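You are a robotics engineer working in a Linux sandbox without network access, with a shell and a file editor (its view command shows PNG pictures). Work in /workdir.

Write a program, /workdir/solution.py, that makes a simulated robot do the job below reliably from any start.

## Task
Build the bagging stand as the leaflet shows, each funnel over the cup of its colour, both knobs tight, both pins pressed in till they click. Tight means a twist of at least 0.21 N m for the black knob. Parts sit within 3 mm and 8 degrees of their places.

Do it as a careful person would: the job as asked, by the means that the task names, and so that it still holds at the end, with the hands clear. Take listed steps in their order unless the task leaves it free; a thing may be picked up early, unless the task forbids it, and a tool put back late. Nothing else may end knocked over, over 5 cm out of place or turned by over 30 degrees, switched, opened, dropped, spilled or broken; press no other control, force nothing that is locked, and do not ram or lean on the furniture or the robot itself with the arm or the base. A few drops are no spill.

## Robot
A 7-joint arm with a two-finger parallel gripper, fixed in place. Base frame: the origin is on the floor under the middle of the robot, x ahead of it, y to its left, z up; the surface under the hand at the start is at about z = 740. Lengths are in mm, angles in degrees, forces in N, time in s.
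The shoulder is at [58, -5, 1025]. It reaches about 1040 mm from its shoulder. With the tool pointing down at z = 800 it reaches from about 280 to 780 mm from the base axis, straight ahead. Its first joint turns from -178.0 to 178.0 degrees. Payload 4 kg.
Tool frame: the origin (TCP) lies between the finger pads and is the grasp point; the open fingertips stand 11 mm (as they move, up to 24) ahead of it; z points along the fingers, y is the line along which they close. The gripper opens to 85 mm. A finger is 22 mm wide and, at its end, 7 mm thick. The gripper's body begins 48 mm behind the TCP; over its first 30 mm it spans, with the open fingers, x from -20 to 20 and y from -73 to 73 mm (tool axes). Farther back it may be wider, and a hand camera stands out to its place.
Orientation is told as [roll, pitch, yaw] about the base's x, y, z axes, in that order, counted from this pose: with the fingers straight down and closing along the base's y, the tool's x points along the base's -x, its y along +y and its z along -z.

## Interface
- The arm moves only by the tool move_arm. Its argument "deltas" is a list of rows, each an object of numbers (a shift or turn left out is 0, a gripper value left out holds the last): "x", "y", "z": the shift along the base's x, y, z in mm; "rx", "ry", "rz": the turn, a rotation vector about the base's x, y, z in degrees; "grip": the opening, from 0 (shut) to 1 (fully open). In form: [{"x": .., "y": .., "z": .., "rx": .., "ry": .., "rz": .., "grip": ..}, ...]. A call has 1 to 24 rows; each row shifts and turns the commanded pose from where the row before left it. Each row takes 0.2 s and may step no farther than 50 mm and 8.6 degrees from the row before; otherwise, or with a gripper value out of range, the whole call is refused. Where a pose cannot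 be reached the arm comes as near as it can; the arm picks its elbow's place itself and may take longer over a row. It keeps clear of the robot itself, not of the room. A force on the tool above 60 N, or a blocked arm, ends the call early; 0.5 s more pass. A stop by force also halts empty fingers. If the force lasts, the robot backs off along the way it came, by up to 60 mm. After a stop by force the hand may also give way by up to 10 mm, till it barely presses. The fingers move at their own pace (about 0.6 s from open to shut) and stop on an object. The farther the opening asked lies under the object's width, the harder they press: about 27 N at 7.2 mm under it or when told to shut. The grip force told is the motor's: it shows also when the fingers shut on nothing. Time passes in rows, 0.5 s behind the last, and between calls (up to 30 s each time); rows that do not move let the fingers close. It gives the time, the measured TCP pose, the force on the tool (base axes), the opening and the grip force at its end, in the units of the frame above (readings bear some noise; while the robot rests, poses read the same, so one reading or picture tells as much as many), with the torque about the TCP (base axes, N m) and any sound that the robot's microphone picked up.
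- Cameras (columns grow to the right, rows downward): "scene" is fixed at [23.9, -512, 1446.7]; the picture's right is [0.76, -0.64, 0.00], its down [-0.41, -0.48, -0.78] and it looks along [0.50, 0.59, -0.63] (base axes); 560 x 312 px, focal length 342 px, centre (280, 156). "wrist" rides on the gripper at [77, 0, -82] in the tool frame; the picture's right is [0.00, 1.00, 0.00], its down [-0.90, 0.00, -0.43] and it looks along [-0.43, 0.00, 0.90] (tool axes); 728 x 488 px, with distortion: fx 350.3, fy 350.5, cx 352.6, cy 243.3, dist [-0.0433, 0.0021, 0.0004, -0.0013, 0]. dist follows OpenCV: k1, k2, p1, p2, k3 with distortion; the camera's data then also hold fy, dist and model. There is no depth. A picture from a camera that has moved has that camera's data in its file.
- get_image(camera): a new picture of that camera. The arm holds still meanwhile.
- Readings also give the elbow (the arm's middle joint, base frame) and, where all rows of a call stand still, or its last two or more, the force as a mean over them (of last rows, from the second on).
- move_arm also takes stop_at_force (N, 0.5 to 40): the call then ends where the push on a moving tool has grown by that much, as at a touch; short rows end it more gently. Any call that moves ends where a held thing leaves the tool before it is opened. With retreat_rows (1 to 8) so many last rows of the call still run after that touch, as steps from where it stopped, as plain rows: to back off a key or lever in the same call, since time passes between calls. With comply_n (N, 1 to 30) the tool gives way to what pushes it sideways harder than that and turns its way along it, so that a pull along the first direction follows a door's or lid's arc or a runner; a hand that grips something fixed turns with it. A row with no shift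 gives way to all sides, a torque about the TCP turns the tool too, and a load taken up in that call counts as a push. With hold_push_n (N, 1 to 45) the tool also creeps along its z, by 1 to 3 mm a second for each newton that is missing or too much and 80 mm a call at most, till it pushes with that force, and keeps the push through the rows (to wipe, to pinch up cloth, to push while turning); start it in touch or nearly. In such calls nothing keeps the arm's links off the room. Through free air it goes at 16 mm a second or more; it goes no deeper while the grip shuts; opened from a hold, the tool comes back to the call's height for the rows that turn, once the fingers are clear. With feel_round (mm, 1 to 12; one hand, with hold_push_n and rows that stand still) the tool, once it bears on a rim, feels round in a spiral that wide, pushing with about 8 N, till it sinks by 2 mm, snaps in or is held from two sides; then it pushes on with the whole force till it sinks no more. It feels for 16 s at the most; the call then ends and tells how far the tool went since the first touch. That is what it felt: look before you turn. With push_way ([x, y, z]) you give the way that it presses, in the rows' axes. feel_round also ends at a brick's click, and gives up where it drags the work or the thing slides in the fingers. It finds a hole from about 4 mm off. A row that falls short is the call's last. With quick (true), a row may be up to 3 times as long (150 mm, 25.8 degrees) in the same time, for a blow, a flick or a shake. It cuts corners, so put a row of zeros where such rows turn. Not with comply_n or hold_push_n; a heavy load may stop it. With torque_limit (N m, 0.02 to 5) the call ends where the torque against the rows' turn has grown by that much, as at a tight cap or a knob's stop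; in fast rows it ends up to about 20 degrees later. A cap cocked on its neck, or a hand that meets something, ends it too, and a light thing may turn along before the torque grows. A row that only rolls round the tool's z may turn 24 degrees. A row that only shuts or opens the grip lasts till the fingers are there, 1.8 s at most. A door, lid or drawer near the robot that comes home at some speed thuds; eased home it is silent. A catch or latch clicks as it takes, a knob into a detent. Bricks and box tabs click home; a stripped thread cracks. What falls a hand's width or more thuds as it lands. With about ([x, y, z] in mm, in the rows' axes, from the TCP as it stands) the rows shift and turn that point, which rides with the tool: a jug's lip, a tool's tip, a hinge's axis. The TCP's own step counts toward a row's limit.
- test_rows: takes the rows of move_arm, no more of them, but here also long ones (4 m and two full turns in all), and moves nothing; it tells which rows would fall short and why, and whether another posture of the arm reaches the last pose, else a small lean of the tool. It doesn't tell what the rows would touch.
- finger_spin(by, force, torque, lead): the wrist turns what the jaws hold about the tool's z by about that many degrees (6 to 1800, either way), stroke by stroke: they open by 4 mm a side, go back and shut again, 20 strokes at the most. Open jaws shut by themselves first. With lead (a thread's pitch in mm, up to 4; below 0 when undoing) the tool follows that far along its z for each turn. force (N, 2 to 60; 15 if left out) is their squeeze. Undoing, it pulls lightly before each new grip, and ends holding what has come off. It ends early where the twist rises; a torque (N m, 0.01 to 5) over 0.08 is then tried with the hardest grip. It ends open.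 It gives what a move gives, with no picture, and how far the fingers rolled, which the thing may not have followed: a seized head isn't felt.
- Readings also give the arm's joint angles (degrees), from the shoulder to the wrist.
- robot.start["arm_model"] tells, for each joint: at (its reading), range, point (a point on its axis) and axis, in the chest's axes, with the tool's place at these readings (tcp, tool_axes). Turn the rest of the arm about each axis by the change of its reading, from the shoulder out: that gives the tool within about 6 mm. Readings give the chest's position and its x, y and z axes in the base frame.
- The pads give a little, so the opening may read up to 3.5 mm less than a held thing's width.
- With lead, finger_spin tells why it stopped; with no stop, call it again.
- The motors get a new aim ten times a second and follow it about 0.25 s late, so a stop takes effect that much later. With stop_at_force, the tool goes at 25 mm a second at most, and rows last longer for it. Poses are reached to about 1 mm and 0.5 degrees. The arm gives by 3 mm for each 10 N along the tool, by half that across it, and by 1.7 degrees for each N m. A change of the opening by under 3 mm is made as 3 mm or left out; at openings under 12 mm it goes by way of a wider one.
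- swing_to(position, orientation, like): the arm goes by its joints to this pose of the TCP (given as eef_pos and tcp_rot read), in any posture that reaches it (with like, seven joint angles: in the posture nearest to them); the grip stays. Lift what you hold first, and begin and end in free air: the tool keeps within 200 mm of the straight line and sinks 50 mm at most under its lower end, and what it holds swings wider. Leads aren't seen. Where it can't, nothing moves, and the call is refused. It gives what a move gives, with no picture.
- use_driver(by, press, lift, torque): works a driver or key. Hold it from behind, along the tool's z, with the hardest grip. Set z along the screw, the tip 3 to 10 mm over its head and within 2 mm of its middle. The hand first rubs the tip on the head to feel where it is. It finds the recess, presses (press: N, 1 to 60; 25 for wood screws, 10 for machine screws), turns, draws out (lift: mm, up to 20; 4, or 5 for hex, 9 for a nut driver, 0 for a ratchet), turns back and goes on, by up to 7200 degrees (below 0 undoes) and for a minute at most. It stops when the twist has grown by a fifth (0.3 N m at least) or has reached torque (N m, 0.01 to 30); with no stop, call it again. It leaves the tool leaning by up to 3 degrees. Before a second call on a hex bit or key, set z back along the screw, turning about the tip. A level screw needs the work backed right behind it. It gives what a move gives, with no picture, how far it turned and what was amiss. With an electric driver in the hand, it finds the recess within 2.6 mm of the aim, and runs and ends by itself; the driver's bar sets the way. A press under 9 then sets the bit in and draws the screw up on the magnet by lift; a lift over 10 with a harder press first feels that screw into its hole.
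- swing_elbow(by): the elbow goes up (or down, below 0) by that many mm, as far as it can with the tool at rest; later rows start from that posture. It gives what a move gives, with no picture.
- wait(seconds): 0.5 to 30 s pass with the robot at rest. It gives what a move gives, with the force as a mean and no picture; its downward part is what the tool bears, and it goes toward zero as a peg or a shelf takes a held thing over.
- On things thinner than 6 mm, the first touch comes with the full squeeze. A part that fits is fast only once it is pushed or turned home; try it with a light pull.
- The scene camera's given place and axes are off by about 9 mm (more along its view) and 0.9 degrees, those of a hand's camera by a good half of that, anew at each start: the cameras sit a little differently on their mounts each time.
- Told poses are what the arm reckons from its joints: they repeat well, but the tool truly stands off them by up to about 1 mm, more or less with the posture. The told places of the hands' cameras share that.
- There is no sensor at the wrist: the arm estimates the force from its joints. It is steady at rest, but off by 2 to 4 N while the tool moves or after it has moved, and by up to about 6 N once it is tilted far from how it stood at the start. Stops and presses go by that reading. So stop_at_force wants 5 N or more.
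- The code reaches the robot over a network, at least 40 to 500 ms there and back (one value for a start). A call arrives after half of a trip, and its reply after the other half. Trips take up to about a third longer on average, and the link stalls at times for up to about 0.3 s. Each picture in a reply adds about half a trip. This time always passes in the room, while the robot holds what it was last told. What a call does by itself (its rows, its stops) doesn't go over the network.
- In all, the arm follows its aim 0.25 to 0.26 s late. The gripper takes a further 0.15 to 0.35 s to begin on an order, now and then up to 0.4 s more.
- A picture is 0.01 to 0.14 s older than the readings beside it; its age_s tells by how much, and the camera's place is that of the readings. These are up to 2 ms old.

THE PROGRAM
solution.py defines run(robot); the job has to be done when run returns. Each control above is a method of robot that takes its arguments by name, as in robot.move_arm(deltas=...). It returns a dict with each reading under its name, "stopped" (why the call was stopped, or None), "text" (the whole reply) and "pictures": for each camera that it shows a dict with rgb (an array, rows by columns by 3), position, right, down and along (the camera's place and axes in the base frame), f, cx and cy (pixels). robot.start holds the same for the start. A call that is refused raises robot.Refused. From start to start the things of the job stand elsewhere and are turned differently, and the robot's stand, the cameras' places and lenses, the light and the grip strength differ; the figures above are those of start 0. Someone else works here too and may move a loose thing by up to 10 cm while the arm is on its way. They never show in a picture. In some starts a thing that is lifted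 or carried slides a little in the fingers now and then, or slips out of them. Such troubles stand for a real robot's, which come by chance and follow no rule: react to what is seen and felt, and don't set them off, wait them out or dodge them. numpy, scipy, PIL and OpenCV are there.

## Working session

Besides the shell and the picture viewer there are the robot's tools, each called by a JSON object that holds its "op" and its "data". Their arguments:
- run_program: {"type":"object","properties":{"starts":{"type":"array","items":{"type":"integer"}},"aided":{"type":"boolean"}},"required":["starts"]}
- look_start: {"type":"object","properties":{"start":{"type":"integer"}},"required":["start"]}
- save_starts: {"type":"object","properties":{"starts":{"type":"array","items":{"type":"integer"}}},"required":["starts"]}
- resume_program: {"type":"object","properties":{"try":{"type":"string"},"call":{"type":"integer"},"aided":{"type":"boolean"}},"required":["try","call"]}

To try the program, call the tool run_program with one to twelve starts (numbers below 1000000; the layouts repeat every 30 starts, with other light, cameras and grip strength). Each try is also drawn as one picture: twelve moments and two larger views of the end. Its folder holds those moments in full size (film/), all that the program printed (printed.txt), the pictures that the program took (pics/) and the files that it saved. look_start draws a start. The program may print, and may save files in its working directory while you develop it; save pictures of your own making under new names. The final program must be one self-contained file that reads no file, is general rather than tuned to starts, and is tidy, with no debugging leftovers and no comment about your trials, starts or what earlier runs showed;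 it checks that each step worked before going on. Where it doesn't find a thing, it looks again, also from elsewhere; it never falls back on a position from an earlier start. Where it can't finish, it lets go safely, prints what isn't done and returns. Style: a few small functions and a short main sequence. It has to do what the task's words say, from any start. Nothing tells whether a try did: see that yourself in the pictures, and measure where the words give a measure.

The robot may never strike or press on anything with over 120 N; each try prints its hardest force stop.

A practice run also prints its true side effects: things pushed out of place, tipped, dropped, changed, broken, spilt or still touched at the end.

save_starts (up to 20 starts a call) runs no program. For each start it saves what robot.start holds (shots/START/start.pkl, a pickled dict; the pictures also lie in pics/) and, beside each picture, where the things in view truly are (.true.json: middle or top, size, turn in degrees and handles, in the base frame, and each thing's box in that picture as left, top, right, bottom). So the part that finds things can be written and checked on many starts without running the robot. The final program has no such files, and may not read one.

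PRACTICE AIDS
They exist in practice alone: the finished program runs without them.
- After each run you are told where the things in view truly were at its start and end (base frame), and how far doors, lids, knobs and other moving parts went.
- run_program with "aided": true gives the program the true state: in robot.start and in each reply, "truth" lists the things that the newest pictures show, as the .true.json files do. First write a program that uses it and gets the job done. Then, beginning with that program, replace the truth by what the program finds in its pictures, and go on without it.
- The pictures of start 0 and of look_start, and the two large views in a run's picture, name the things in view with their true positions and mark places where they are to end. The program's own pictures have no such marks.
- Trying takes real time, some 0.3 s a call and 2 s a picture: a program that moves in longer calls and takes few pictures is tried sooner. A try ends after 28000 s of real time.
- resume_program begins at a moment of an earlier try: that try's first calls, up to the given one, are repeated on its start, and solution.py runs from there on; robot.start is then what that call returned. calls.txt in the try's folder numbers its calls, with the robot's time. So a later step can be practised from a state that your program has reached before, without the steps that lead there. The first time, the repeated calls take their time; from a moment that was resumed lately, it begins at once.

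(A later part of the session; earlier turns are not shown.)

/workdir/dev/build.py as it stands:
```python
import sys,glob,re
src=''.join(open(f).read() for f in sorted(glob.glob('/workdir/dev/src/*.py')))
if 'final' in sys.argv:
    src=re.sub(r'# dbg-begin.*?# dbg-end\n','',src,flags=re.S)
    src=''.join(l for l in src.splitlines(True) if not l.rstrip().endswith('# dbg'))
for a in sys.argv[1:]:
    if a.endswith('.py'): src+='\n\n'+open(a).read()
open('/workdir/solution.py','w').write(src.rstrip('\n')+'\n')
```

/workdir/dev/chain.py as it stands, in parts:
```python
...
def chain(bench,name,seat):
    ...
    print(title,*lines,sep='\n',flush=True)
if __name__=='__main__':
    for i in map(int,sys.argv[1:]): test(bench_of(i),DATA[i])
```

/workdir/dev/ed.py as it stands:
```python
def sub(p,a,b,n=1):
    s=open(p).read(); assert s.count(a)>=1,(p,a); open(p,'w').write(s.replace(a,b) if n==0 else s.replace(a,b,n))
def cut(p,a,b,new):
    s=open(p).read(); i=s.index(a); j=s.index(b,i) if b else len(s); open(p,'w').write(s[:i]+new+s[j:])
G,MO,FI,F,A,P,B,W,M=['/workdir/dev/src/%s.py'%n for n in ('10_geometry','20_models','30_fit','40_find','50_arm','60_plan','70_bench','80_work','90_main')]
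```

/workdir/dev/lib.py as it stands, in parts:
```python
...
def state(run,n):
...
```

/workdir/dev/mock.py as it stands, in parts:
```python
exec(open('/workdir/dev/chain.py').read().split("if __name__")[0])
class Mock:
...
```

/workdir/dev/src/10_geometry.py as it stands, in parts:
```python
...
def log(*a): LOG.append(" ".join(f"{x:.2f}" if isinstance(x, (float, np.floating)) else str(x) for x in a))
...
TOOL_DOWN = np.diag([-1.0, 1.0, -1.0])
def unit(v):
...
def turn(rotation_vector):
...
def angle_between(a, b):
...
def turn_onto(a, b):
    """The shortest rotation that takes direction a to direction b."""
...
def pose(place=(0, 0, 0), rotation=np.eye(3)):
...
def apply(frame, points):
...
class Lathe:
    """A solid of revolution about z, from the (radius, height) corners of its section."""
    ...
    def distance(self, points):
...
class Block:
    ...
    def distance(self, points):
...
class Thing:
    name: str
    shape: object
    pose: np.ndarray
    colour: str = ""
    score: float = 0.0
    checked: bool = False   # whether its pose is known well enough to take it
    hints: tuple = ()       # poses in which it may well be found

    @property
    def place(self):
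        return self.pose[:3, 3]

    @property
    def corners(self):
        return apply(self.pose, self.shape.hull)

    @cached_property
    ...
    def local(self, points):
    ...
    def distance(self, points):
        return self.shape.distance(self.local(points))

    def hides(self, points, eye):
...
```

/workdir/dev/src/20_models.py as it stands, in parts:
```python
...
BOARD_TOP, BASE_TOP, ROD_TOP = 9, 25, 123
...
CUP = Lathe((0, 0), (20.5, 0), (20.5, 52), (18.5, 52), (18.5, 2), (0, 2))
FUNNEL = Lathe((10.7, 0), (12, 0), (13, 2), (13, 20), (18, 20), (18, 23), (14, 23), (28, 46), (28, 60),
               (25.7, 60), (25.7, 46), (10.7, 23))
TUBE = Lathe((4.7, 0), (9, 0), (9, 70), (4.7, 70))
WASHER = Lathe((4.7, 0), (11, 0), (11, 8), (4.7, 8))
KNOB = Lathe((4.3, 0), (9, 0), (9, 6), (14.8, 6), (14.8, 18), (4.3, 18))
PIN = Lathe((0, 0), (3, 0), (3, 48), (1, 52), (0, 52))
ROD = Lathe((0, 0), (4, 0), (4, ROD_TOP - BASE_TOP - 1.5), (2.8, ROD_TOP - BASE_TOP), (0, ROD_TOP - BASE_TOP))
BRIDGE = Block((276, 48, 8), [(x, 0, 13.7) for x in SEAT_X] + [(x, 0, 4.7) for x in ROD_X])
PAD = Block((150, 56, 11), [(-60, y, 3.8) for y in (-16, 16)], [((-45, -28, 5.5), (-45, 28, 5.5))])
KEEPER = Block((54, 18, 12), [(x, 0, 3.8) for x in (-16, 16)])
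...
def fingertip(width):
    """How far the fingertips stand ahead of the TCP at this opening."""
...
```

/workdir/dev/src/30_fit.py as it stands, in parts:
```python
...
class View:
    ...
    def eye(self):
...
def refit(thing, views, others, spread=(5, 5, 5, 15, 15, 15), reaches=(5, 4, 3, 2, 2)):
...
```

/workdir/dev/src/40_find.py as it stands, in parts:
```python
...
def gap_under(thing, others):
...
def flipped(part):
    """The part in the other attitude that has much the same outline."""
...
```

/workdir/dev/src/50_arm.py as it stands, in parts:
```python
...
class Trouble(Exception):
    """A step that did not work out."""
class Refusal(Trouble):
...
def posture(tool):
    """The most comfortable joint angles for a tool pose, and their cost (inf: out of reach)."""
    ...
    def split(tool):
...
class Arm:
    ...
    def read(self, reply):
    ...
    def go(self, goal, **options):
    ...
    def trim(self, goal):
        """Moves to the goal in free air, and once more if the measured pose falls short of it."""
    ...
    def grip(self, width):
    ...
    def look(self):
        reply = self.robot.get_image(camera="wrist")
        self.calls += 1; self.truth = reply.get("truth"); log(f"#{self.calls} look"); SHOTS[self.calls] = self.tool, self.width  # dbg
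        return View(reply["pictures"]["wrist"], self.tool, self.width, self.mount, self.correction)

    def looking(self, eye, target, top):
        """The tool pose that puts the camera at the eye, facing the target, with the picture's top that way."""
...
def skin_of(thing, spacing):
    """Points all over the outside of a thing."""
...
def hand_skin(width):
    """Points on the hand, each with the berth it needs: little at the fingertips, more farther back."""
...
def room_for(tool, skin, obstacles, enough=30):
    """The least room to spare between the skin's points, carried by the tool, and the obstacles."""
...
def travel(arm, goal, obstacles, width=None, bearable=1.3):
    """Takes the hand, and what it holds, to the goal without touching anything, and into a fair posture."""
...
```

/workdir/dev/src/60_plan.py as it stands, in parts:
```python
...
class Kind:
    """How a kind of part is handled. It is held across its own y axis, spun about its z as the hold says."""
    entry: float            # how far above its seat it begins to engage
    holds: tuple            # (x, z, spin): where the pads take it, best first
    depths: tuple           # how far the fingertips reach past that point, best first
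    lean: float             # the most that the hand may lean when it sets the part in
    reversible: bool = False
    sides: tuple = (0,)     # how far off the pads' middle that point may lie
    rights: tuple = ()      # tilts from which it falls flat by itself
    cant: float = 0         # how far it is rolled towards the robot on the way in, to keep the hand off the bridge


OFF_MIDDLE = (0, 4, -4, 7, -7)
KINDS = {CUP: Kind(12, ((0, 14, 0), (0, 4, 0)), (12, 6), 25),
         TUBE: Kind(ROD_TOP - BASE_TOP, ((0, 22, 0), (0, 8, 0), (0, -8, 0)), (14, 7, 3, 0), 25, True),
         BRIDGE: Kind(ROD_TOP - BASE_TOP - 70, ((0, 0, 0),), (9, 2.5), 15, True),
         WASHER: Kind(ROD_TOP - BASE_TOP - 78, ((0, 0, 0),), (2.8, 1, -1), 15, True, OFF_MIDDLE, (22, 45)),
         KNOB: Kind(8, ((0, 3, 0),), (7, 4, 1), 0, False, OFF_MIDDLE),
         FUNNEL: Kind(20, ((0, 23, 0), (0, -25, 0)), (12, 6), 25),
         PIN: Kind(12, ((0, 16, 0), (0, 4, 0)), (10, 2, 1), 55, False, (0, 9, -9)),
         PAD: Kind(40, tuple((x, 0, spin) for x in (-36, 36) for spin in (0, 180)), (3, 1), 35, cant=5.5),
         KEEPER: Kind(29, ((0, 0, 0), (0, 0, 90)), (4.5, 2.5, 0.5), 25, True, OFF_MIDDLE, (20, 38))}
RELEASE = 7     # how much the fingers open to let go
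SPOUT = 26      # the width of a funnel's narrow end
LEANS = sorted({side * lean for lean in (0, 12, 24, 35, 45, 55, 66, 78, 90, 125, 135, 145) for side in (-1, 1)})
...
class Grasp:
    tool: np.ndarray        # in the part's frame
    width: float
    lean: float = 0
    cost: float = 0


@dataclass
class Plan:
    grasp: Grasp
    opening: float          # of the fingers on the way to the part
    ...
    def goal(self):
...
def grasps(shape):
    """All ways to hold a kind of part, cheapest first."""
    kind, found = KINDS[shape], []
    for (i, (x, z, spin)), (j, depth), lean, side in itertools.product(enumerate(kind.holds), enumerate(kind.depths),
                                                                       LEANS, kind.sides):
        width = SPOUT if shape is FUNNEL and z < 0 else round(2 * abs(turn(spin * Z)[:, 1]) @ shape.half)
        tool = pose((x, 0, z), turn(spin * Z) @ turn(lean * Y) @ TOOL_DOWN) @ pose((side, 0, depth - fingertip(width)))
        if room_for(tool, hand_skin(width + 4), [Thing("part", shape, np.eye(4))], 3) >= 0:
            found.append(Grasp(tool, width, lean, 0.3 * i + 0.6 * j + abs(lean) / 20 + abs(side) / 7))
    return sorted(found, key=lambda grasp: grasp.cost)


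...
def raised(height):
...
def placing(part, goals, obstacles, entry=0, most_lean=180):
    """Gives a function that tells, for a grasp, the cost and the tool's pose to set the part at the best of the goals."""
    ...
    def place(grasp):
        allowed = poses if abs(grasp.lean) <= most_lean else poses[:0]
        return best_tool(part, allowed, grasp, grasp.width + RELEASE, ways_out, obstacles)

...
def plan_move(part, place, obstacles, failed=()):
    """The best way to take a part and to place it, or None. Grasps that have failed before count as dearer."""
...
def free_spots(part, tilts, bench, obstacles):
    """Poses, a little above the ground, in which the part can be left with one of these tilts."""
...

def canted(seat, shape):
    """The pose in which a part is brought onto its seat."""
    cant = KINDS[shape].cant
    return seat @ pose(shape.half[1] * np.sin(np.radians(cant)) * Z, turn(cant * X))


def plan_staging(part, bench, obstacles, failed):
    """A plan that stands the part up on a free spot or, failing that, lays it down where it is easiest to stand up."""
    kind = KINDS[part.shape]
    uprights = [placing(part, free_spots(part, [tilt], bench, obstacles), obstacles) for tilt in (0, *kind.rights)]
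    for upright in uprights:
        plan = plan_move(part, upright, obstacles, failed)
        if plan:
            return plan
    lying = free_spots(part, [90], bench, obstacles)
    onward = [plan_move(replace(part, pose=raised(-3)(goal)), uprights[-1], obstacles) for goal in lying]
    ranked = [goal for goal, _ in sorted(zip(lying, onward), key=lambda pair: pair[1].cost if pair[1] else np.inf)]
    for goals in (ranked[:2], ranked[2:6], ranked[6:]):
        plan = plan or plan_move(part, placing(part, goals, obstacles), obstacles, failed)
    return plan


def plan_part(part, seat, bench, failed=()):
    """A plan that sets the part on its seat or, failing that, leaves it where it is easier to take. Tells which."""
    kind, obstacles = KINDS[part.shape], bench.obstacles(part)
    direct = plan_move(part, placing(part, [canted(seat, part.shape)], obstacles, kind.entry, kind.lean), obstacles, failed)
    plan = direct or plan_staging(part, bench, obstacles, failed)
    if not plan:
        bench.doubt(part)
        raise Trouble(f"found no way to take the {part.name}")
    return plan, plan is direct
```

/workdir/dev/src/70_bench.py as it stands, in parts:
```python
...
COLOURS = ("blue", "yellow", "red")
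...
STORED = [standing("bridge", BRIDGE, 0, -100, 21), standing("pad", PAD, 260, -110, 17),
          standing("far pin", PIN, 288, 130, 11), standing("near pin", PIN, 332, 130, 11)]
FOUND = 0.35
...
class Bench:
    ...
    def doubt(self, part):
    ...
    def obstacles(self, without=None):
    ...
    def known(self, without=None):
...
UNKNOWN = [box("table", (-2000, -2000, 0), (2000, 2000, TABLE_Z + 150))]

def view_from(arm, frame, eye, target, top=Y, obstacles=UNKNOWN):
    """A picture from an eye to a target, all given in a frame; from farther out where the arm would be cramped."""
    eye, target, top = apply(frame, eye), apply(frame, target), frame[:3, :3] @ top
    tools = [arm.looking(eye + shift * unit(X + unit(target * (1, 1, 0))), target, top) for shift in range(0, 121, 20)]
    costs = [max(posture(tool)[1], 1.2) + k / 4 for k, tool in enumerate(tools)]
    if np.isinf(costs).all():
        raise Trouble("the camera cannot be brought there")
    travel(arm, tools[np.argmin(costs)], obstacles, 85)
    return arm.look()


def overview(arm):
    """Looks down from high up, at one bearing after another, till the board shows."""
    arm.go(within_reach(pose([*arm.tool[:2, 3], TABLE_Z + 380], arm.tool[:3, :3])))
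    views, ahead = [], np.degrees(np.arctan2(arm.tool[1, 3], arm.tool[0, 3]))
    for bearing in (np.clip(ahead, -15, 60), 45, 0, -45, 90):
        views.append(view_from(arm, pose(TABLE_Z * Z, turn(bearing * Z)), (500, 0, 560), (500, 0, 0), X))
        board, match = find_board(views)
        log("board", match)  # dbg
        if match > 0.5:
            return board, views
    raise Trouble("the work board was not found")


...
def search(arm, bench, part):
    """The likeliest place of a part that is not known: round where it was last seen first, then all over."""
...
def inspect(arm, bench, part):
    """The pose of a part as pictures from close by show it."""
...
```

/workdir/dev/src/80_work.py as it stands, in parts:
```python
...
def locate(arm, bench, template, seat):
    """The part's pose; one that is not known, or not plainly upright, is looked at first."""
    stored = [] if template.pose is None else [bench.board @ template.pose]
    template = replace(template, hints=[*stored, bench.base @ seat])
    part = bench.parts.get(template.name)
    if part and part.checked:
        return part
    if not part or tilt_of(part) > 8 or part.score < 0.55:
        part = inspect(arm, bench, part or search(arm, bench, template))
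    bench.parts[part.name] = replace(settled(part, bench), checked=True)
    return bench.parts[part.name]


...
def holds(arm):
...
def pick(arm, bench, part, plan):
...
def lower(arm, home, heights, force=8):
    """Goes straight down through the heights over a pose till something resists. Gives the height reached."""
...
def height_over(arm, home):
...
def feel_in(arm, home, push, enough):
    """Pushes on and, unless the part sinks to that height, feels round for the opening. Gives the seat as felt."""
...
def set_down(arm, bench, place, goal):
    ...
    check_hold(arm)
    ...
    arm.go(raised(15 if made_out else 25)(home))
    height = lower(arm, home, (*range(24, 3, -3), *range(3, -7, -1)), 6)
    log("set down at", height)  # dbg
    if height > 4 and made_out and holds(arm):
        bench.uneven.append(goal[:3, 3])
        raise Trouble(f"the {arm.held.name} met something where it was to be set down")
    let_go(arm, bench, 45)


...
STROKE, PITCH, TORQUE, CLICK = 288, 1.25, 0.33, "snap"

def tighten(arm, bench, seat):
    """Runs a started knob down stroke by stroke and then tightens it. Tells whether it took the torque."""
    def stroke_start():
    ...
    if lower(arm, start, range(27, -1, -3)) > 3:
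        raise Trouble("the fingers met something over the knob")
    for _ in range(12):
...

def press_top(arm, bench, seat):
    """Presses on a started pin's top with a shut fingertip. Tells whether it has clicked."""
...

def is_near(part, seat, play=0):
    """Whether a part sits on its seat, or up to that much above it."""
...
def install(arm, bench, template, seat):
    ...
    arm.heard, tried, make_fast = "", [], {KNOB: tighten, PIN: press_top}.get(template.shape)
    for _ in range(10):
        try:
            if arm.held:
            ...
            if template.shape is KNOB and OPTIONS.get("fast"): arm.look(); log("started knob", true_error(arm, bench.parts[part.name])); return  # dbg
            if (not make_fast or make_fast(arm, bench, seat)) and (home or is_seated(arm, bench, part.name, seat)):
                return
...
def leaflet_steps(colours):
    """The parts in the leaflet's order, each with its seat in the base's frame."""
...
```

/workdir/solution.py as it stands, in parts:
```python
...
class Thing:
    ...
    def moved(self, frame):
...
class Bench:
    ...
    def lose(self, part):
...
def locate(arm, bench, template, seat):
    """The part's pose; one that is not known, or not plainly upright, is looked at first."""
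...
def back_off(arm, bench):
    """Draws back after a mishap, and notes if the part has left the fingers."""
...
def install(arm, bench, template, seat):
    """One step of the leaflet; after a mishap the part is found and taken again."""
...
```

```bash
cd /workdir && cat > /tmp/e.py <<'E'
exec(open('/workdir/dev/ed.py').read())
sub(MO,'PIN = Lathe((0, 0), (3, 0), (3, 48), (1, 52), (0, 52))','PIN = Lathe((0, 0), (3, 0), (3, 49.5), (1, 52), (0, 52))')
sub(P,'PIN: Kind(12, ((0, 16, 0), (0, 4, 0)), (10, 2, 1), 55, False, (0, 9, -9)),','PIN: Kind(12, ((0, 16, 0), (0, 2, 0), (0, -14, 0)), (10, 7, 5, 2), 55, False, (0, 9, -9)),')
sub(P,'''    cost: float = 0


@dataclass
class Plan''','''    cost: float = 0
    firm: bool = True       # whether the part can be pushed into a hole with it


@dataclass
class Plan''')
sub(P,'''            found.append(Grasp(tool, width, lean, 0.3 * i + 0.6 * j + abs(lean) / 20 + abs(side) / 7))
''','''            shaft = apply(inv(tool), np.outer(np.arange(-25, 24), Z))
            firm = shape is not PIN or np.sum((abs(shaft[:, 0]) < 11) & (shaft[:, 2] < fingertip(width))) > 11
            found.append(Grasp(tool, width, lean, 0.3 * i + 0.6 * j + abs(lean) / 20 + abs(side) / 7 + 2 * (not firm), firm))
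''')
sub(P,'''        allowed = poses if abs(grasp.lean) <= most_lean else poses[:0]
''','''        allowed = poses[(abs(grasp.lean) <= most_lean) & (grasp.firm | (poses[:, 2, 2] < 0.5))]
''')
cut(P,'def canted(','def plan_part(','''def ledges(bench):
    """Poses in which a pin lies with its point well out over an edge, where the fingers can get round it."""
    edges = ([(bench.base, (side * 142, y, BASE_TOP), side * X) for side in (-1, 1) for y in (-5, 25)]
             + [(bench.base, (x, -27, BASE_TOP), -Y) for x in (30, 100)]
             + [(bench.board, (-300 + side * 22, y, 31), side * X) for side in (-1, 1) for y in (-15, 75)]
             + [(bench.board, (310, 130 + side * 10, 24.5), side * Y) for side in (-1, 1)])
    return [frame @ pose(edge - 7 * out + 6 * Z, turn_onto(Z, out)) for frame, edge, out in edges]


def canted(seat, shape):
    """The pose in which a part is brought onto its seat."""
    cant = KINDS[shape].cant
    return seat @ pose(shape.half[1] * np.sin(np.radians(cant)) * Z, turn(cant * X))


def plan_staging(part, to_seat, bench, obstacles, failed):
    """A plan that stands the part up on a free spot or, failing that, lays it down where it is easiest to go on from."""
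    def onward_cost(goal):
        there = replace(part, pose=raised(-3)(goal))
        plan = plan_move(there, to_seat if part.shape is PIN else uprights[-1], obstacles)
        return plan.cost if plan else 99

    tilts = 0, *KINDS[part.shape].rights
    uprights = [placing(part, free_spots(part, [tilt], bench, obstacles), obstacles) for tilt in tilts]
    plan = None
    for upright in uprights:
        plan = plan or plan_move(part, upright, obstacles, failed)
    if plan:
        return plan
    skin = np.pad(skin_of(replace(part, pose=np.eye(4)), 8), ((0, 0), (0, 1)))
    edges = [goal for goal in ledges(bench) if part.shape is PIN and room_for(goal, skin, obstacles) > 2]
    ranked = sorted(free_spots(part, [90], bench, obstacles) + edges, key=onward_cost)
    for goals in (ranked[:2], ranked[2:6], ranked[6:]):
        plan = plan or plan_move(part, placing(part, goals, obstacles), obstacles, failed)
    return plan


''')
sub(P,'''    direct = plan_move(part, placing(part, [canted(seat, part.shape)], obstacles, kind.entry, kind.lean), obstacles, failed)
    plan = direct or plan_staging(part, bench, obstacles, failed)
''','''    to_seat = placing(part, [canted(seat, part.shape)], obstacles, kind.entry, kind.lean)
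    direct = plan_move(part, to_seat, obstacles, failed)
    plan = direct or plan_staging(part, to_seat, bench, obstacles, failed)
''')
sub(B,'''    costs = [max(posture(tool)[1], 1.2) + k / 4 for k, tool in enumerate(tools)]
''','''    costs = [max(posture(tool)[1], 1.2) + k / 4 if room_for(tool, hand_skin(85), obstacles) > 8 else np.inf
             for k, tool in enumerate(tools)]
''')
sub(A,'''        reply = self.robot.get_image(camera="wrist")
''','''        reply = self.robot.get_image(camera="wrist")
        self.heard += str(reply.get("heard") or "")
''')
E
python /tmp/e.py
cat > dev/t30.py <<'E'
exec(open('/workdir/dev/chain.py').read().split("if __name__")[0])
print(len(grasps(PIN)), sum(g.firm for g in grasps(PIN)))
rng=np.random.default_rng(0)
for run in sys.argv[1:]:
  for n,name in ((13,'far pin'),(14,'near pin')):
    for case in ('lying','upside'):
        d,bench=state(run,n); seat=dict((a.name,b) for a,b in leaflet_steps(COLOURS))[name]
        p=bench.parts[name]
        if case=='upside': p=flipped(replace(p,pose=bench.base@seat))
        else:
            while True:
                x,y=rng.uniform(-100,330),rng.uniform(-40,140); z=BASE_TOP if abs(x)<142 else BOARD_TOP
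                p=replace(p,pose=bench.board@pose((x,y,z+3),turn(rng.uniform(0,360)*Z)@turn(90*Y)))
                if abs(gap_under(p,bench.obstacles(p)))<.2 and room_for(p.pose,np.pad(skin_of(replace(p,pose=np.eye(4)),4),((0,0),(0,1))),bench.obstacles(p))>-.3: break
        bench.parts[name]=p
        print(run[-3:],*chain(bench,name,seat)[0],flush=True)
E
sed -i "s/out.append(f\"{'seat' if direct else 'T%.0f'%tilt_of(g)} c/out.append(f\"{'seat' if direct else 'T%.0f'%tilt_of(g)+str(apply(inv(bench.board),g.place)[:2].round())} c/" dev/chain.py
time python dev/t30.py 038_start211 038_start223 | sed -E 's/ +/ /g'
```

```text
816 647
211 far pin [174. 9. 12.] T90: T90[310. 127.] c8.5 0>0 w6+16 at(16,2) 18s, seat c5.9 55>35 w6+16 at(9,-8) 4s,
211 far pin [-60. 27. 39.] T180: T90[-285. -15.] c13.8 55>35 w6+16 at(-2,-3) 24s, seat c6.3 55>35 w6+16 at(9,-8) 4s,
211 near pin [302. 107. 12.] T90: NONE
211 near pin [-60. -5. 39.] T180: T90[-285. -15.] c13.9 55>35 w6+16 at(-2,-3) 23s, seat c6.2 55>35 w6+16 at(9,-8) 4s,
223 far pin [269. -34. 12.] T90: T90[-285. -15.] c6.4 0>0 w6+16 at(16,2) 17s, seat c6.0 55>35 w6+16 at(9,-8) 4s,
223 far pin [-60. 28. 39.] T180: T90[135. -4.] c15.2 55>35 w6+16 at(-2,-3) 25s, seat c6.4 45>45 w6+16 at(-11,-4) 4s,
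223 near pin [-24. 115. 28.] T90: NONE
223 near pin [-60. -5. 39.] T180: T90[135. -4.] c15.1 55>35 w6+16 at(-2,-3) 24s, seat c6.4 45>45 w6+16 at(11,-4) 4s,
real	3m50.974s
user	3m51.036s
sys	0m0.104s
```

```bash
cd /workdir && cat > /tmp/e.py <<'E'
exec(open('/workdir/dev/ed.py').read())
sub(P,'''It is held across its own y axis, spun about its z as the hold says."""''','''It is held across its own y axis, turned as the hold says."""''')
sub(P,"    holds: tuple            # (x, z, spin): where the pads take it, best first","    holds: tuple            # (x, z, turn): where the pads take it, best first")
cut(P,'OFF_MIDDLE = ','RELEASE = ','''OFF_MIDDLE = (0, 4, -4, 7, -7)
ACROSS, REVERSED, LENGTHWISE, ENDWISE = turn(0 * Z), turn(180 * Z), turn(90 * Z), turn(90 * X)
KINDS = {CUP: Kind(12, ((0, 14, ACROSS), (0, 4, ACROSS)), (12, 6), 25),
         TUBE: Kind(ROD_TOP - BASE_TOP, tuple((0, z, ACROSS) for z in (22, 8, -8)), (14, 7, 3, 0), 25, True),
         BRIDGE: Kind(ROD_TOP - BASE_TOP - 70, ((0, 0, ACROSS),), (9, 2.5), 15, True),
         WASHER: Kind(ROD_TOP - BASE_TOP - 78, ((0, 0, ACROSS),), (2.8, 1, -1), 15, True, OFF_MIDDLE, (22, 45)),
         KNOB: Kind(8, ((0, 3, ACROSS),), (7, 4, 1), 0, False, OFF_MIDDLE),
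         FUNNEL: Kind(20, ((0, 23, ACROSS), (0, -25, ACROSS)), (12, 6), 25),
         PIN: Kind(12, (*((0, z, ACROSS) for z in (16, 2, -14)), (0, 0, ENDWISE)), (10, 7, 5, 2), 55, False, (0, 9, -9)),
         PAD: Kind(40, tuple((x, 0, way) for x in (-36, 36) for way in (ACROSS, REVERSED)), (3, 1), 35, cant=5.5),
         KEEPER: Kind(29, ((0, 0, ACROSS), (0, 0, LENGTHWISE)), (4.5, 2.5, 0.5), 25, True, OFF_MIDDLE, (20, 38))}
''')
cut(P,'    for (i, (x, z, spin))','    return sorted(found, key=lambda grasp','''    for (i, (x, z, way)), (j, depth), lean, side in itertools.product(enumerate(kind.holds), enumerate(kind.depths),
                                                                      LEANS, kind.sides):
        width = SPOUT if shape is FUNNEL and z < 0 else round(2 * abs(way[:, 1]) @ shape.half)
        tool = pose((x, 0, z), way @ turn(lean * Y) @ TOOL_DOWN) @ pose((side, 0, depth - fingertip(width)))
        if room_for(tool, hand_skin(width + 4), [Thing("part", shape, np.eye(4))], 3) >= 0:
            shaft = apply(inv(tool), np.outer(np.arange(-25, 24), Z))
            firm = shape is not PIN or (abs(shaft) < (11, 1, fingertip(width))).all(1).sum() > 11
            found.append(Grasp(tool, width, lean, 0.3 * i + 0.6 * j + abs(lean) / 20 + abs(side) / 7 + 2 * (not firm), firm))
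''')
cut(B,'def view_from(','def overview(','''def look_from(arm, tools, obstacles):
    """A picture from the first of these poses of the hand that is clear and comfortable."""
    costs = [max(posture(tool)[1], 1.2) + k / 4 if room_for(tool, hand_skin(85), obstacles) > 8 else np.inf
             for k, tool in enumerate(tools)]
    if np.isinf(costs).all():
        raise Trouble("the camera cannot be brought there")
    travel(arm, tools[np.argmin(costs)], obstacles, 85)
    return arm.look()


def view_from(arm, frame, eye, target, top=Y, obstacles=UNKNOWN):
    """A picture from an eye to a target, all given in a frame; from farther out where the arm would be cramped."""
    eye, target, top = apply(frame, eye), apply(frame, target), frame[:3, :3] @ top
    outward = unit(X + unit(target * (1, 1, 0)))
    return look_from(arm, [arm.looking(eye + shift * outward, target, top) for shift in range(0, 121, 20)], obstacles)


''')
s=open(B).read().rstrip('\n')+'''


def point_first(arm, bench, pin):
    """The pin with its z out of its pointed end, as a look from very close by tells."""
    beside = unit(np.cross(pin.pose[:3, 2], Z) + 0.01 * X)
    tools = [arm.looking(pin.place + height * Z, pin.place - 0.48 * height * top, top)
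             for height in range(105, 240, 15) for top in (beside, -beside)]
    view = look_from(arm, tools, bench.obstacles())
    pin = refit(pin, [view], bench.known(pin), (2, 2, 2, 3, 3, 0.1), (8, 6, 4, 3, 2))
    log("close look", norm(view.eye - pin.place), pin.score, repr(pin.pose[:3].round(4).tolist()))  # dbg
    return max((pin, flipped(pin)), key=lambda end: refit(end, [view], bench.known(pin), (1, 1, 1, 1, 1, 0.1), (3, 2, 2)).score)
'''
open(B,'w').write(s+'\n')
sub(W,'''        part = inspect(arm, bench, part or search(arm, bench, template))
''','''        before, part = part, inspect(arm, bench, part or search(arm, bench, template))
        if part.shape is PIN:
            same_way = before.pose[:3, 2] @ part.pose[:3, 2] if before else 0
            part = part if same_way > 0.7 else flipped(part) if same_way < -0.7 else point_first(arm, bench, part)
''')
sub(W,'''    height = lower(arm, home, (*range(24, 3, -3), *range(3, -7, -1)), 6)
    log("set down at", height)  # dbg
    if height > 4 and made_out and holds(arm):
''','''    height = lower(arm, home, (*range(24, 3, -3), *range(3, -7, -1)), 6)
    if height > 4 and arm.held.shape is PIN and goal[2, 2] > 0.9:
        height = height_over(arm, feel_in(arm, home, 8, 4))
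    log("set down at", height)  # dbg
    if height > 4 and made_out and holds(arm):
''')
sub(W,'def tighten(arm, bench, seat):','def tighten(arm, bench, knob, seat):')
sub(W,'raise Trouble("the fingers met something over the knob")','raise Trouble(f"the fingers met something over the {knob.name}")')
cut(W,'def press_top(','def is_near(','''def press_top(arm, bench, pin, seat):
    """Presses on a started pin's top with a shut fingertip. One that bears this without a click is upside down."""
    if CLICK not in arm.heard:
        top = (bench.base @ seat)[:3, 3] + PIN.half[2] * Z
        leaning = bench.base[:3, :3] @ turn(90 * Z) @ turn(-12 * Y) @ turn(180 * Z) @ TOOL_DOWN
        on_top = pose(top, leaning) @ pose((0, 3, -fingertip(0)))
        travel(arm, raised(25)(on_top), bench.obstacles(), 0)
        arm.trim(raised(16)(on_top))
        lower(arm, on_top, np.linspace(14, -24, 24), 35)
        borne = arm.stopped
        arm.go(raised(45)(on_top))
        arm.grip(20)
        if borne and CLICK not in arm.heard:
            bench.parts[pin.name] = flipped(replace(pin, pose=bench.base @ seat, checked=False))
            raise Trouble(f"the {pin.name} does not click and is taken to be upside down")
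    return CLICK in arm.heard


''')
sub(W,'make_fast(arm, bench, seat))','make_fast(arm, bench, part, seat))')
sub(W,'    for _ in range(10):\n        try:','    for _ in range(14):\n        try:')
E
python /tmp/e.py
sed -i 's/x,y=rng.uniform(-100,330),rng.uniform(-40,140)/x,y=rng.uniform(-100,330),rng.uniform(-40,60)/' dev/t30.py
cat > dev/t31.py <<'E'
exec(open('/workdir/dev/chain.py').read().split("if __name__")[0])
print(len(grasps(PIN)), sum(g.firm for g in grasps(PIN)))
for run,(x,y,z,yaw) in (('038_start211',(145.2,20,12,90)),('038_start211',(310,116.8,12,0)),('038_start223',(60,-30.2,12,0)),('038_start223',(30,55,28,0)),('038_start223',(100,50,28,80))):
    name='near pin'; d,bench=state(run,14); seat=dict((a.name,b) for a,b in leaflet_steps(COLOURS))[name]
    bench.parts[name]=replace(bench.parts[name],pose=bench.base@pose((x,y,z),turn(yaw*Z)@turn(90*Y)))
    print(run[-3:],*chain(bench,name,seat)[0],flush=True)
E
time python dev/t31.py | sed -E 's/ +/ /g'
```

```text
1092 647
211 near pin [145. 20. 12.] T90: NONE
211 near pin [310. 117. 12.] T90: NONE
223 near pin [ 60. -30. 12.] T90: NONE
223 near pin [30. 56. 28.] T90: NONE
223 near pin [100. 51. 28.] T90: NONE
real	3m55.581s
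user	3m55.582s
sys	0m0.164s
```

```bash
cd /workdir && sed -i 's/(10, 7, 5, 2), 55, False, (0, 9, -9)),/(10, 7, 5, 2, 1), 55, False, (0, 9, -9)),/' dev/src/60_plan.py && cat > dev/t32.py <<'E'
exec(open('/workdir/dev/chain.py').read().split("if __name__")[0])
for run,(x,y,z,yaw) in (('038_start211',(145.2,20,12,90)),('038_start211',(310,116.8,12,0)),('038_start223',(60,-30.2,12,0)),('038_start223',(30,55,28,0)),('038_start223',(100,50,28,80)),('038_start223',(0,40,28,90)),('038_start211',(0,40,28,45))):
    name='near pin'; d,bench=state(run,14)
    p=bench.parts[name]=replace(bench.parts[name],pose=bench.base@pose((x,y,z),turn(yaw*Z)@turn(90*Y)))
    t=time.time(); plan=plan_move(p,lambda g:(0,np.eye(4)),bench.obstacles(p))
    print(run[-3:],x,y,yaw,*(['NONE'] if not plan else [round(plan.cost,1),plan.grasp.width,plan.opening,plan.grasp.lean,round(angle_between(plan.pick[:3,2],-Z)),inv(plan.grasp.tool)[:3,3]]),round(time.time()-t),flush=True)
E
time python dev/t32.py | sed -E 's/ +/ /g'
```

```text
211 145.2 20 90 NONE 2
211 310 116.8 0 NONE 1
223 60 -30.2 0 11.6 52 68 -12 3 [ 9. 0. 19.72] 1
223 30 55 0 8.2 52 68 0 30 [-9. 0. 19.72] 1
223 100 50 80 13.6 6 22 125 35 [-10.64 0. 22.3 ] 1
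223 0 40 90 13.1 6 22 125 35 [-22.11 0. 14.27] 2
211 0 40 45 10.6 52 68 12 57 [-9. 0. 19.72] 1
real	0m9.371s
user	0m9.435s
sys	0m0.132s
```

```bash
cd /workdir && cat > /tmp/e.py <<'E'
exec(open('/workdir/dev/ed.py').read())
sub(G,'''    hints: tuple = ()       # poses in which it may well be found
''','''    hints: tuple = ()       # poses in which it may well be found
    grazable: float = 0.0   # by how much its berth may be cut
''')
sub(G,"        return self.shape.distance(self.local(points))\n","        return self.shape.distance(self.local(points)) + self.grazable\n")
cut(P,"    kind, obstacles = KINDS[part.shape], bench.obstacles(part)\n    to_seat",None,'''    kind = KINDS[part.shape]
    to_seat = placing(part, [canted(seat, part.shape)], bench.obstacles(part), kind.entry, kind.lean)
    for grazable in (0, 1.2):
        obstacles = [replace(thing, grazable=grazable) for thing in bench.obstacles(part)]
        direct = plan_move(part, to_seat, obstacles, failed)
        plan = direct or plan_staging(part, to_seat, bench, obstacles, failed)
        if plan:
            return plan, plan is direct
    bench.doubt(part)
    raise Trouble(f"found no way to take the {part.name}")


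''')
sub(P,'''    tilts = 0, *KINDS[part.shape].rights
''','''    if not plan_move(part, lambda grasp: (0, grasp.tool), obstacles):
        return None
    tilts = 0, *KINDS[part.shape].rights
''')
E
python /tmp/e.py; sed -i "s/,('038_start223',(30,55,28,0)),/,/" dev/t31.py; time python dev/t31.py | sed -E 's/ +/ /g'
```

```text
1368 763
211 near pin [145. 20. 12.] T90: T90[310. 127.] c12.7 6>9 w52+16 at(9,1) 26s, seat c5.9 55>35 w6+16 at(9,-8) 4s,
211 near pin [310. 117. 12.] T90: T90[310. 127.] c10.6 0>0 w52+16 at(9,2) 26s, seat c5.9 55>35 w6+16 at(9,-8) 5s,
223 near pin [ 60. -30. 12.] T90: T90[-285. -15.] c11.7 3>3 w52+16 at(9,1) 24s, seat c5.9 55>35 w6+16 at(9,-8) 4s,
223 near pin [100. 51. 28.] T90: T90[-285. -15.] c15.9 35>35 w6+16 at(-11,2) 25s, seat c5.9 55>35 w6+16 at(9,-8) 4s,
real	2m0.124s
user	2m0.197s
sys	0m0.116s
```

```bash
cd /workdir && cat > dev/x8.py <<'E'
import random
steps=dict((a.name,(a,b)) for a,b in leaflet_steps(colours))
for k,(p,s) in enumerate(leaflet_steps(colours)[:13]): bench.parts['ghost%d'%k]=replace(p,name='ghost%d'%k,pose=bench.base@s)
rng=np.random.default_rng(int(abs(bench.board[0,3])*1000))
def drop(name,height):
    template,seat=steps[name]
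    for _ in range(3):
        part=locate(arm,bench,template,seat); obstacles=bench.obstacles(part)
        goals=free_spots(part,[90],bench,obstacles); goals=[goals[k] for k in rng.permutation(len(goals))[:5]]
        plan=plan_move(part,placing(part,goals,obstacles),obstacles)
        if plan: break
    pick(arm,bench,part,plan); travel(arm,raised(height)(plan.place),bench.obstacles())
    held=arm.held.moved(arm.tool); log("DROP",name,apply(inv(bench.board),held.place),held.pose[:3,2])
    arm.grip(30); arm.held=None; bench.lose(held); arm.go(raised(40)(arm.tool))
try:
    for name,heights in (("far pin",(4,60)),("near pin",(4,120))):
        for h in heights:
            try: drop(name,h)
            except Trouble as e: log("TROUBLE in drop",e); back_off(arm,bench)
        log("=== state%d at call"%(13+(name[0]=='n')),arm.calls)
        install(arm,bench,*steps[name])
except Exception: log(traceback.format_exc()[-400:])
E
cat > /tmp/e.py <<'E'
exec(open('/workdir/dev/ed.py').read())
sub(B,'''repr(pin.pose[:3].round(4).tolist()))  # dbg''','''repr(pin.pose[:3].round(4).tolist()), [t for t in arm.truth or [] if "pin" in t["name"]])  # dbg''')
E
python /tmp/e.py; echo "dict(stop=0, then='/workdir/dev/x8.py')" > options.txt; python dev/build.py; python -c "
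import solution"
```

```text
(no output)
```

{"op": "run_program", "data": {"starts": [84,64,68,211], "aided": true}}

```text
start 84: the program ran to its end; ended at 1237 s after 596 calls; force stops 0; side effects: none; picture: runs/039_start84/film.png
truly, at the start (base frame, mm): funnel bridge middle [339.0, 240.0, 765.0], turned -45.0 degrees; blue catch cup middle [286.0, 477.0, 777.0], turned -45.0 degrees; blue stand funnel middle [230.0, 696.0, 761.0], turned 8.0 degrees; yellow catch cup middle [381.0, 656.0, 766.0], turned -71.0 degrees; yellow stand funnel middle [172.0, 353.0, 779.0], turned -175.0 degrees; red catch cup middle [81.0, 530.0, 771.0], turned 15.0 degrees; red stand funnel middle [219.0, 544.0, 781.0], turned -45.0 degrees; spacer tube middle [815.0, 137.0, 758.0], turned -87.0 degrees; thick washer middle [641.0, 206.0, 753.0], turned 0.0 degrees; spacer tube middle [663.0, 261.0, 784.0], turned 100.0 degrees; thick washer middle [709.0, 118.0, 753.0], turned -51.0 degrees; bag pad middle [516.0, 50.0, 762.0], turned -45.0 degrees; brass keeper bar middle [585.0, 156.0, 755.0], turned 1.0 degrees; black knob middle [751.0, 236.0, 749.0], turned 173.0 degrees; black knob middle [614.0, 54.0, 758.0], turned -119.0 degrees; bag pin middle [706.0, 199.0, 777.0], turned -45.0 degrees
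truly, at the end (base frame, mm): funnel bridge middle [339.0, 240.0, 765.0], turned -45.0 degrees; blue catch cup middle [286.0, 477.0, 777.0], turned -45.0 degrees; blue stand funnel middle [230.0, 696.0, 761.0], turned 8.0 degrees; yellow catch cup middle [381.0, 656.0, 766.0], turned -71.0 degrees; yellow stand funnel middle [172.0, 353.0, 779.0], turned -175.0 degrees; red catch cup middle [81.0, 530.0, 771.0], turned 15.0 degrees; red stand funnel middle [219.0, 545.0, 781.0], turned -45.0 degrees; spacer tube middle [815.0, 137.0, 758.0], turned -87.0 degrees; thick washer middle [641.0, 207.0, 753.0], turned 0.0 degrees; spacer tube middle [663.0, 261.0, 784.0], turned 101.0 degrees; thick washer middle [709.0, 118.0, 753.0], turned -50.0 degrees; bag pad middle [516.0, 50.0, 762.0], turned -45.0 degrees; brass keeper bar middle [585.0, 156.0, 755.0], turned 2.0 degrees; black knob middle [751.0, 236.0, 749.0], turned 173.0 degrees; black knob middle [614.0, 54.0, 758.0], turned -119.0 degrees; bag pin middle [387.0, 373.0, 779.0], turned -151.0 degrees
the near pin is not in the fingers; trying again
the near pin is not in the fingers; trying again
the near pin is not in the fingers; trying again
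the near pin is not where it seemed to be; trying again
found no way to take the near pin; trying again
the near pin is not where it seemed to be; trying again
the near pin is not in the fingers; trying again
the near pin is not where it seemed to be; trying again
the near pin is not where it seemed to be; trying again
found no way to take the near pin; trying again
found no way to take the near pin; trying again
the near pin is not where it seemed to be; trying again
the near pin is not where it seemed to be; trying again

start 64: the program ran to its end; ended at 1178 s after 495 calls; force stops 0; side effects: none; picture: runs/039_start64/film.png
truly, at the start (base frame, mm): funnel bridge middle [233.0, 346.0, 765.0], turned -45.0 degrees; blue catch cup middle [40.0, 485.0, 775.0], turned 88.0 degrees; blue stand funnel middle [207.0, 826.0, 761.0], turned 82.0 degrees; yellow catch cup middle [259.0, 734.0, 766.0], turned -94.0 degrees; yellow stand funnel middle [-22.0, 697.0, 761.0], turned 37.0 degrees; red catch cup middle [-30.0, 559.0, 775.0], turned 125.0 degrees; red stand funnel middle [106.0, 696.0, 780.0], turned -77.0 degrees; spacer tube middle [532.0, 409.0, 784.0], turned 133.0 degrees; thick washer middle [542.0, 290.0, 753.0], turned -69.0 degrees; spacer tube middle [650.0, 367.0, 775.0], turned -153.0 degrees; thick washer middle [592.0, 385.0, 744.0], turned 7.0 degrees; bag pad middle [410.0, 156.0, 762.0], turned -45.0 degrees; brass keeper bar middle [585.0, 223.0, 755.0], turned 59.0 degrees; black knob middle [680.0, 284.0, 752.0], turned -160.0 degrees; black knob middle [576.0, 148.0, 752.0], turned -169.0 degrees; bag pin middle [600.0, 305.0, 777.0], turned -45.0 degrees
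truly, at the end (base frame, mm): funnel bridge middle [233.0, 347.0, 765.0], turned -45.0 degrees; blue catch cup middle [40.0, 485.0, 775.0], turned 89.0 degrees; blue stand funnel middle [207.0, 826.0, 761.0], turned 82.0 degrees; yellow catch cup middle [259.0, 734.0, 766.0], turned -94.0 degrees; red stand funnel middle [106.0, 696.0, 780.0], turned -77.0 degrees; spacer tube middle [532.0, 409.0, 784.0], turned 133.0 degrees; thick washer middle [542.0, 290.0, 753.0], turned -69.0 degrees; spacer tube middle [650.0, 367.0, 775.0], turned -153.0 degrees; thick washer middle [592.0, 385.0, 744.0], turned 7.0 degrees; bag pad middle [410.0, 156.0, 762.0], turned -45.0 degrees; brass keeper bar middle [585.0, 223.0, 755.0], turned 59.0 degrees; black knob middle [680.0, 284.0, 752.0], turned -160.0 degrees; black knob middle [576.0, 148.0, 752.0], turned -169.0 degrees; bag pin middle [428.0, 402.0, 768.0], turned -132.0 degrees; bag pin middle [631.0, 274.0, 777.0], turned -45.0 degrees; bright steel tab middle [747.0, 208.0, 764.0], turned -45.0 degrees
the far pin is not in the fingers; trying again
the far pin is not in the fingers; trying again
the far pin is not in the fingers; trying again
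the far pin is not in the fingers; trying again
the far pin is not in the fingers; trying again
the far pin is not in the fingers; trying again
the far pin is not in the fingers; trying again
the far pin is not in the fingers; trying again
the far pin is not in the fingers; trying again
the far pin is not in the fingers; trying again
the far pin is not where it seemed to be; trying again
the far pin is not where it seemed to be; trying again
the far pin is not in the fingers; trying again
the far pin is not in the fingers; trying again

start 68: the program ran to its end; ended at 1248 s after 707 calls; force stops 0; side effects: none; picture: runs/039_start68/film.png
truly, at the start (base frame, mm): funnel bridge middle [360.0, 130.0, 765.0], turned -90.0 degrees; blue catch cup middle [341.0, 548.0, 760.0], turned 12.0 degrees; blue stand funnel middle [661.0, 468.0, 770.0], turned 129.0 degrees; yellow catch cup middle [580.0, 335.0, 777.0], turned -90.0 degrees; yellow stand funnel middle [483.0, 388.0, 779.0], turned -106.0 degrees; red catch cup middle [309.0, 336.0, 775.0], turned 133.0 degrees; red stand funnel middle [501.0, 548.0, 761.0], turned 122.0 degrees; spacer tube middle [607.0, -37.0, 784.0], turned 110.0 degrees; thick washer middle [735.0, -242.0, 744.0], turned 45.0 degrees; spacer tube middle [538.0, -137.0, 784.0], turned 109.0 degrees; thick washer middle [727.0, -131.0, 744.0], turned 14.0 degrees; bag pad middle [350.0, -130.0, 762.0], turned -90.0 degrees; brass keeper bar middle [454.0, -255.0, 751.0], turned 54.0 degrees; black knob middle [556.0, -44.0, 758.0], turned -7.0 degrees; black knob middle [418.0, -142.0, 758.0], turned -98.0 degrees; bag pin middle [590.0, -158.0, 777.0], turned -90.0 degrees
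truly, at the end (base frame, mm): funnel bridge middle [360.0, 130.0, 765.0], turned -90.0 degrees; blue catch cup middle [341.0, 548.0, 760.0], turned 12.0 degrees; blue stand funnel middle [661.0, 468.0, 770.0], turned 129.0 degrees; yellow catch cup middle [580.0, 335.0, 777.0], turned -90.0 degrees; yellow stand funnel middle [483.0, 388.0, 779.0], turned -106.0 degrees; red catch cup middle [309.0, 336.0, 775.0], turned 133.0 degrees; red stand funnel middle [501.0, 548.0, 761.0], turned 122.0 degrees; spacer tube middle [607.0, -37.0, 784.0], turned 110.0 degrees; thick washer middle [735.0, -242.0, 744.0], turned 45.0 degrees; spacer tube middle [538.0, -137.0, 784.0], turned 109.0 degrees; thick washer middle [727.0, -131.0, 744.0], turned 14.0 degrees; bag pad middle [350.0, -130.0, 762.0], turned -90.0 degrees; brass keeper bar middle [454.0, -255.0, 751.0], turned 54.0 degrees; black knob middle [556.0, -44.0, 758.0], turned -7.0 degrees; black knob middle [418.0, -142.0, 758.0], turned -98.0 degrees; bag pin middle [590.0, -202.0, 777.0], turned -90.0 degrees
the far pin is not in the fingers; trying again
the far pin is not home; trying again
the far pin is not in the fingers; trying again
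the far pin is not in the fingers; trying again
the far pin is not where it seemed to be; trying again
the far pin is not in the fingers; trying again
the far pin is not where it seemed to be; trying again
the far pin is not where it seemed to be; trying again
the far pin is not where it seemed to be; trying again
the far pin is not where it seemed to be; trying again
the far pin is not where it seemed to be; trying again
the far pin is not where it seemed to be; trying again
the far pin is not where it seemed to be; trying again

start 211: the program ran to its end; ended at 954 s after 457 calls; force stops 0; side effects: none; picture: runs/039_start211/film.png
truly, at the start (base frame, mm): funnel bridge middle [410.0, 30.0, 765.0], turned -90.0 degrees; blue catch cup middle [540.0, 235.0, 777.0], turned -90.0 degrees; blue stand funnel middle [707.0, 380.0, 770.0], turned -32.0 degrees; yellow catch cup middle [630.0, 235.0, 777.0], turned -90.0 degrees; yellow stand funnel middle [484.0, 375.0, 779.0], turned -51.0 degrees; red catch cup middle [385.0, 249.0, 775.0], turned -23.0 degrees; red stand funnel middle [361.0, 373.0, 779.0], turned -74.0 degrees; spacer tube middle [795.0, -203.0, 775.0], turned -17.0 degrees; thick washer middle [675.0, -341.0, 749.0], turned -65.0 degrees; spacer tube middle [855.0, -230.0, 775.0], turned 146.0 degrees; thick washer middle [745.0, -225.0, 744.0], turned -64.0 degrees; bag pad middle [400.0, -230.0, 762.0], turned -90.0 degrees; brass keeper bar middle [585.0, -352.0, 752.0], turned -8.0 degrees; black knob middle [584.0, -247.0, 758.0], turned -44.0 degrees; black knob middle [528.0, -354.0, 752.0], turned -134.0 degrees; bag pin middle [640.0, -258.0, 777.0], turned -90.0 degrees
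truly, at the end (base frame, mm): funnel bridge middle [410.0, 30.0, 765.0], turned -90.0 degrees; blue catch cup middle [540.0, 235.0, 777.0], turned -90.0 degrees; blue stand funnel middle [707.0, 380.0, 770.0], turned -32.0 degrees; yellow catch cup middle [630.0, 235.0, 777.0], turned -90.0 degrees; yellow stand funnel middle [484.0, 375.0, 779.0], turned -51.0 degrees; red catch cup middle [385.0, 249.0, 775.0], turned -23.0 degrees; red stand funnel middle [361.0, 373.0, 779.0], turned -74.0 degrees; thick washer middle [675.0, -341.0, 749.0], turned -65.0 degrees; thick washer middle [745.0, -225.0, 744.0], turned -64.0 degrees; bag pad middle [400.0, -230.0, 762.0], turned -90.0 degrees; brass keeper bar middle [585.0, -352.0, 752.0], turned -8.0 degrees; black knob middle [584.0, -247.0, 758.0], turned -44.0 degrees; black knob middle [528.0, -354.0, 752.0], turned -134.0 degrees; bag pin middle [537.0, 90.0, 779.0], turned -75.0 degrees; bag pin middle [505.0, 91.0, 779.0], turned 75.0 degrees; bagging stand work board middle [510.0, 30.0, 755.0], turned -90.0 degrees
the far pin does not click and is taken to be upside down; trying again
the far pin is not where it seemed to be; trying again
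the far pin is not in the fingers; trying again
the near pin is not home; trying again
```

```bash
cd /workdir; cat > dev/notes.sh <<'E'
#!/bin/bash
# notes.sh RUN : all notes after the exploration, with only those moves that were stopped
sed -n '/^right washer/,$p' /workdir/runs/$1/log.txt | grep -v -E 'look$|^swung|^board|^base|^straighten' | sed -E 's/ +/ /g; s/^(#[0-9]+ \[[^]]*\]) \[[^]]*\]/\1/; s/t=[0-9/]*//; s/stopped in row ([0-9]+):.*by as much( a)?/stop\1/; s/^(close look [0-9.]+ [0-9.]+).*/\1/' | awk '!/^#/ || /stop|[a-z]{4} *$/' | cut -c1-${2:-115}
E
bash dev/notes.sh 039_start64 | head -60
```

```text
right washer 0.60 [257.66 78.13 12.67] 3.40
=== state0 at call 29 time 42.80 real 102
confirm far pin 0.62 [ 0.2 0.22 -0.01] 2.48 | truth [ 0.9 -0.7 -1.3] tilt 0
DROP far pin [98.97 10.36 35.53] [ 0.7 -0.71 0. ]
search far pin 3 0.59 [101.54 9.19 26.82]
inspected 0.51 [103.25 8.68 30.99] 93.27 | truth [-6.5 1.6 -4.3] tilt 90
close look 99.78 0.41
confirm far pin 0.30 [ 0.39 0.1 -0.02] 2.44 | truth [-7. 2.7 -9.4] tilt 90
TROUBLE in drop the far pin is not in the fingers
=== state13 at call 72
search far pin 3 0.55 [95.87 4.04 27.23]
inspected 0.47 [97.41 4.36 24.98] 89.04 | truth [0.6 0.6 1.8] tilt 90
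close look 104.50 0.65
plan far pin False 7.35 68 leans 29.87 15.00
confirm far pin 0.53 [-0.19 0.24 -0.01] 0.19 | truth [-0.3 0.2 -1.1] tilt 90
TROUBLE the far pin is not in the fingers 
search far pin 3 0.53 [94.06 8.73 26.89]
inspected 0.53 [95.28 9.06 25.93] 95.53 | truth [0.8 0.7 0.8] tilt 90
close look 106.62 0.69
plan far pin False 7.67 68 leans 26.80 12.00
confirm far pin 0.54 [ 0.04 0.52 -0. ] 0.25 | truth [ 0.1 0.4 -1.2] tilt 90
TROUBLE the far pin is not in the fingers 
search far pin 3 0.57 [92.5 11.65 28.73]
inspected 0.45 [93.97 11.94 25.75] 91.35 | truth [0.7 0.8 1. ] tilt 90
close look 105.71 0.63
plan far pin False 8.12 68 leans 32.58 18.00
confirm far pin 0.52 [ 0.35 -0.56 -0.03] 0.30 | truth [ 0.2 1.1 -1.2] tilt 90
TROUBLE the far pin is not in the fingers 
search far pin 3 0.56 [92.21 18.34 25.92]
inspected 0.53 [92.82 18.52 25.23] 90.87 | truth [0.9 0.3 1.5] tilt 90
close look 105.72 0.49
plan far pin False 8.71 68 leans 20.92 9.00
confirm far pin 0.78 [-0.69 0.92 -0.03] 1.67 | truth [ 0.6 -0.2 -1.2] tilt 90
TROUBLE the far pin is not in the fingers 
search far pin 3 0.61 [75.79 25.46 26.93]
inspected 0.57 [77.02 25.52 24.94] 89.97 | truth [1.1 1.2 1.8] tilt 90
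close look 105.49 0.66
plan far pin False 8.73 68 leans 30.04 15.00
confirm far pin 0.67 [-0.29 0.42 -0.01] 0.90 | truth [ 0.5 0.9 -1.1] tilt 90
TROUBLE the far pin is not in the fingers 
search far pin 3 0.60 [71.94 31.35 27.96]
inspected 0.51 [73.06 32.02 26.32] 88.80 | truth [0.3 0.8 0.4] tilt 90
close look 120.71 0.68
plan far pin False 9.02 68 leans 38.82 9.00
confirm far pin 0.52 [-0.19 1.07 -0.03] 1.26 | truth [ 0.4 0.5 -1.2] tilt 90
TROUBLE the far pin is not in the fingers 
search far pin 3 0.43 [59.05 41.48 30.37]
inspected 0.50 [62.71 42.73 26.51] 83.91 | truth [ 1. -0.1 0.2] tilt 90
close look 139.69 0.00
plan far pin False 8.93 68 leans 29.93 15.00
confirm far pin 0.55 [-0.21 1.51 -0.05] 1.19 | truth [ 1.6 -2.2 -0.1] tilt 90
TROUBLE the far pin is not in the fingers 
search far pin 3 0.62 [73.87 43.3 25.26]
inspected 0.49 [75.19 43.96 26.74] 88.88 | truth [ 0.3 -0.2 -0. ] tilt 90
close look 135.76 0.57
plan far pin False 9.22 68 leans 34.98 20.00
confirm far pin 0.52 [-0.76 0.98 -0.04] 1.03 | truth [ 0.8 -0.4 -1.3] tilt 90
TROUBLE the far pin is not in the fingers 
search far pin 3 0.53 [83.03 48.9 28.27]
inspected 0.50 [84.94 49.22 25.4 ] 95.87 | truth [0.7 1. 1.3] tilt 90
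```

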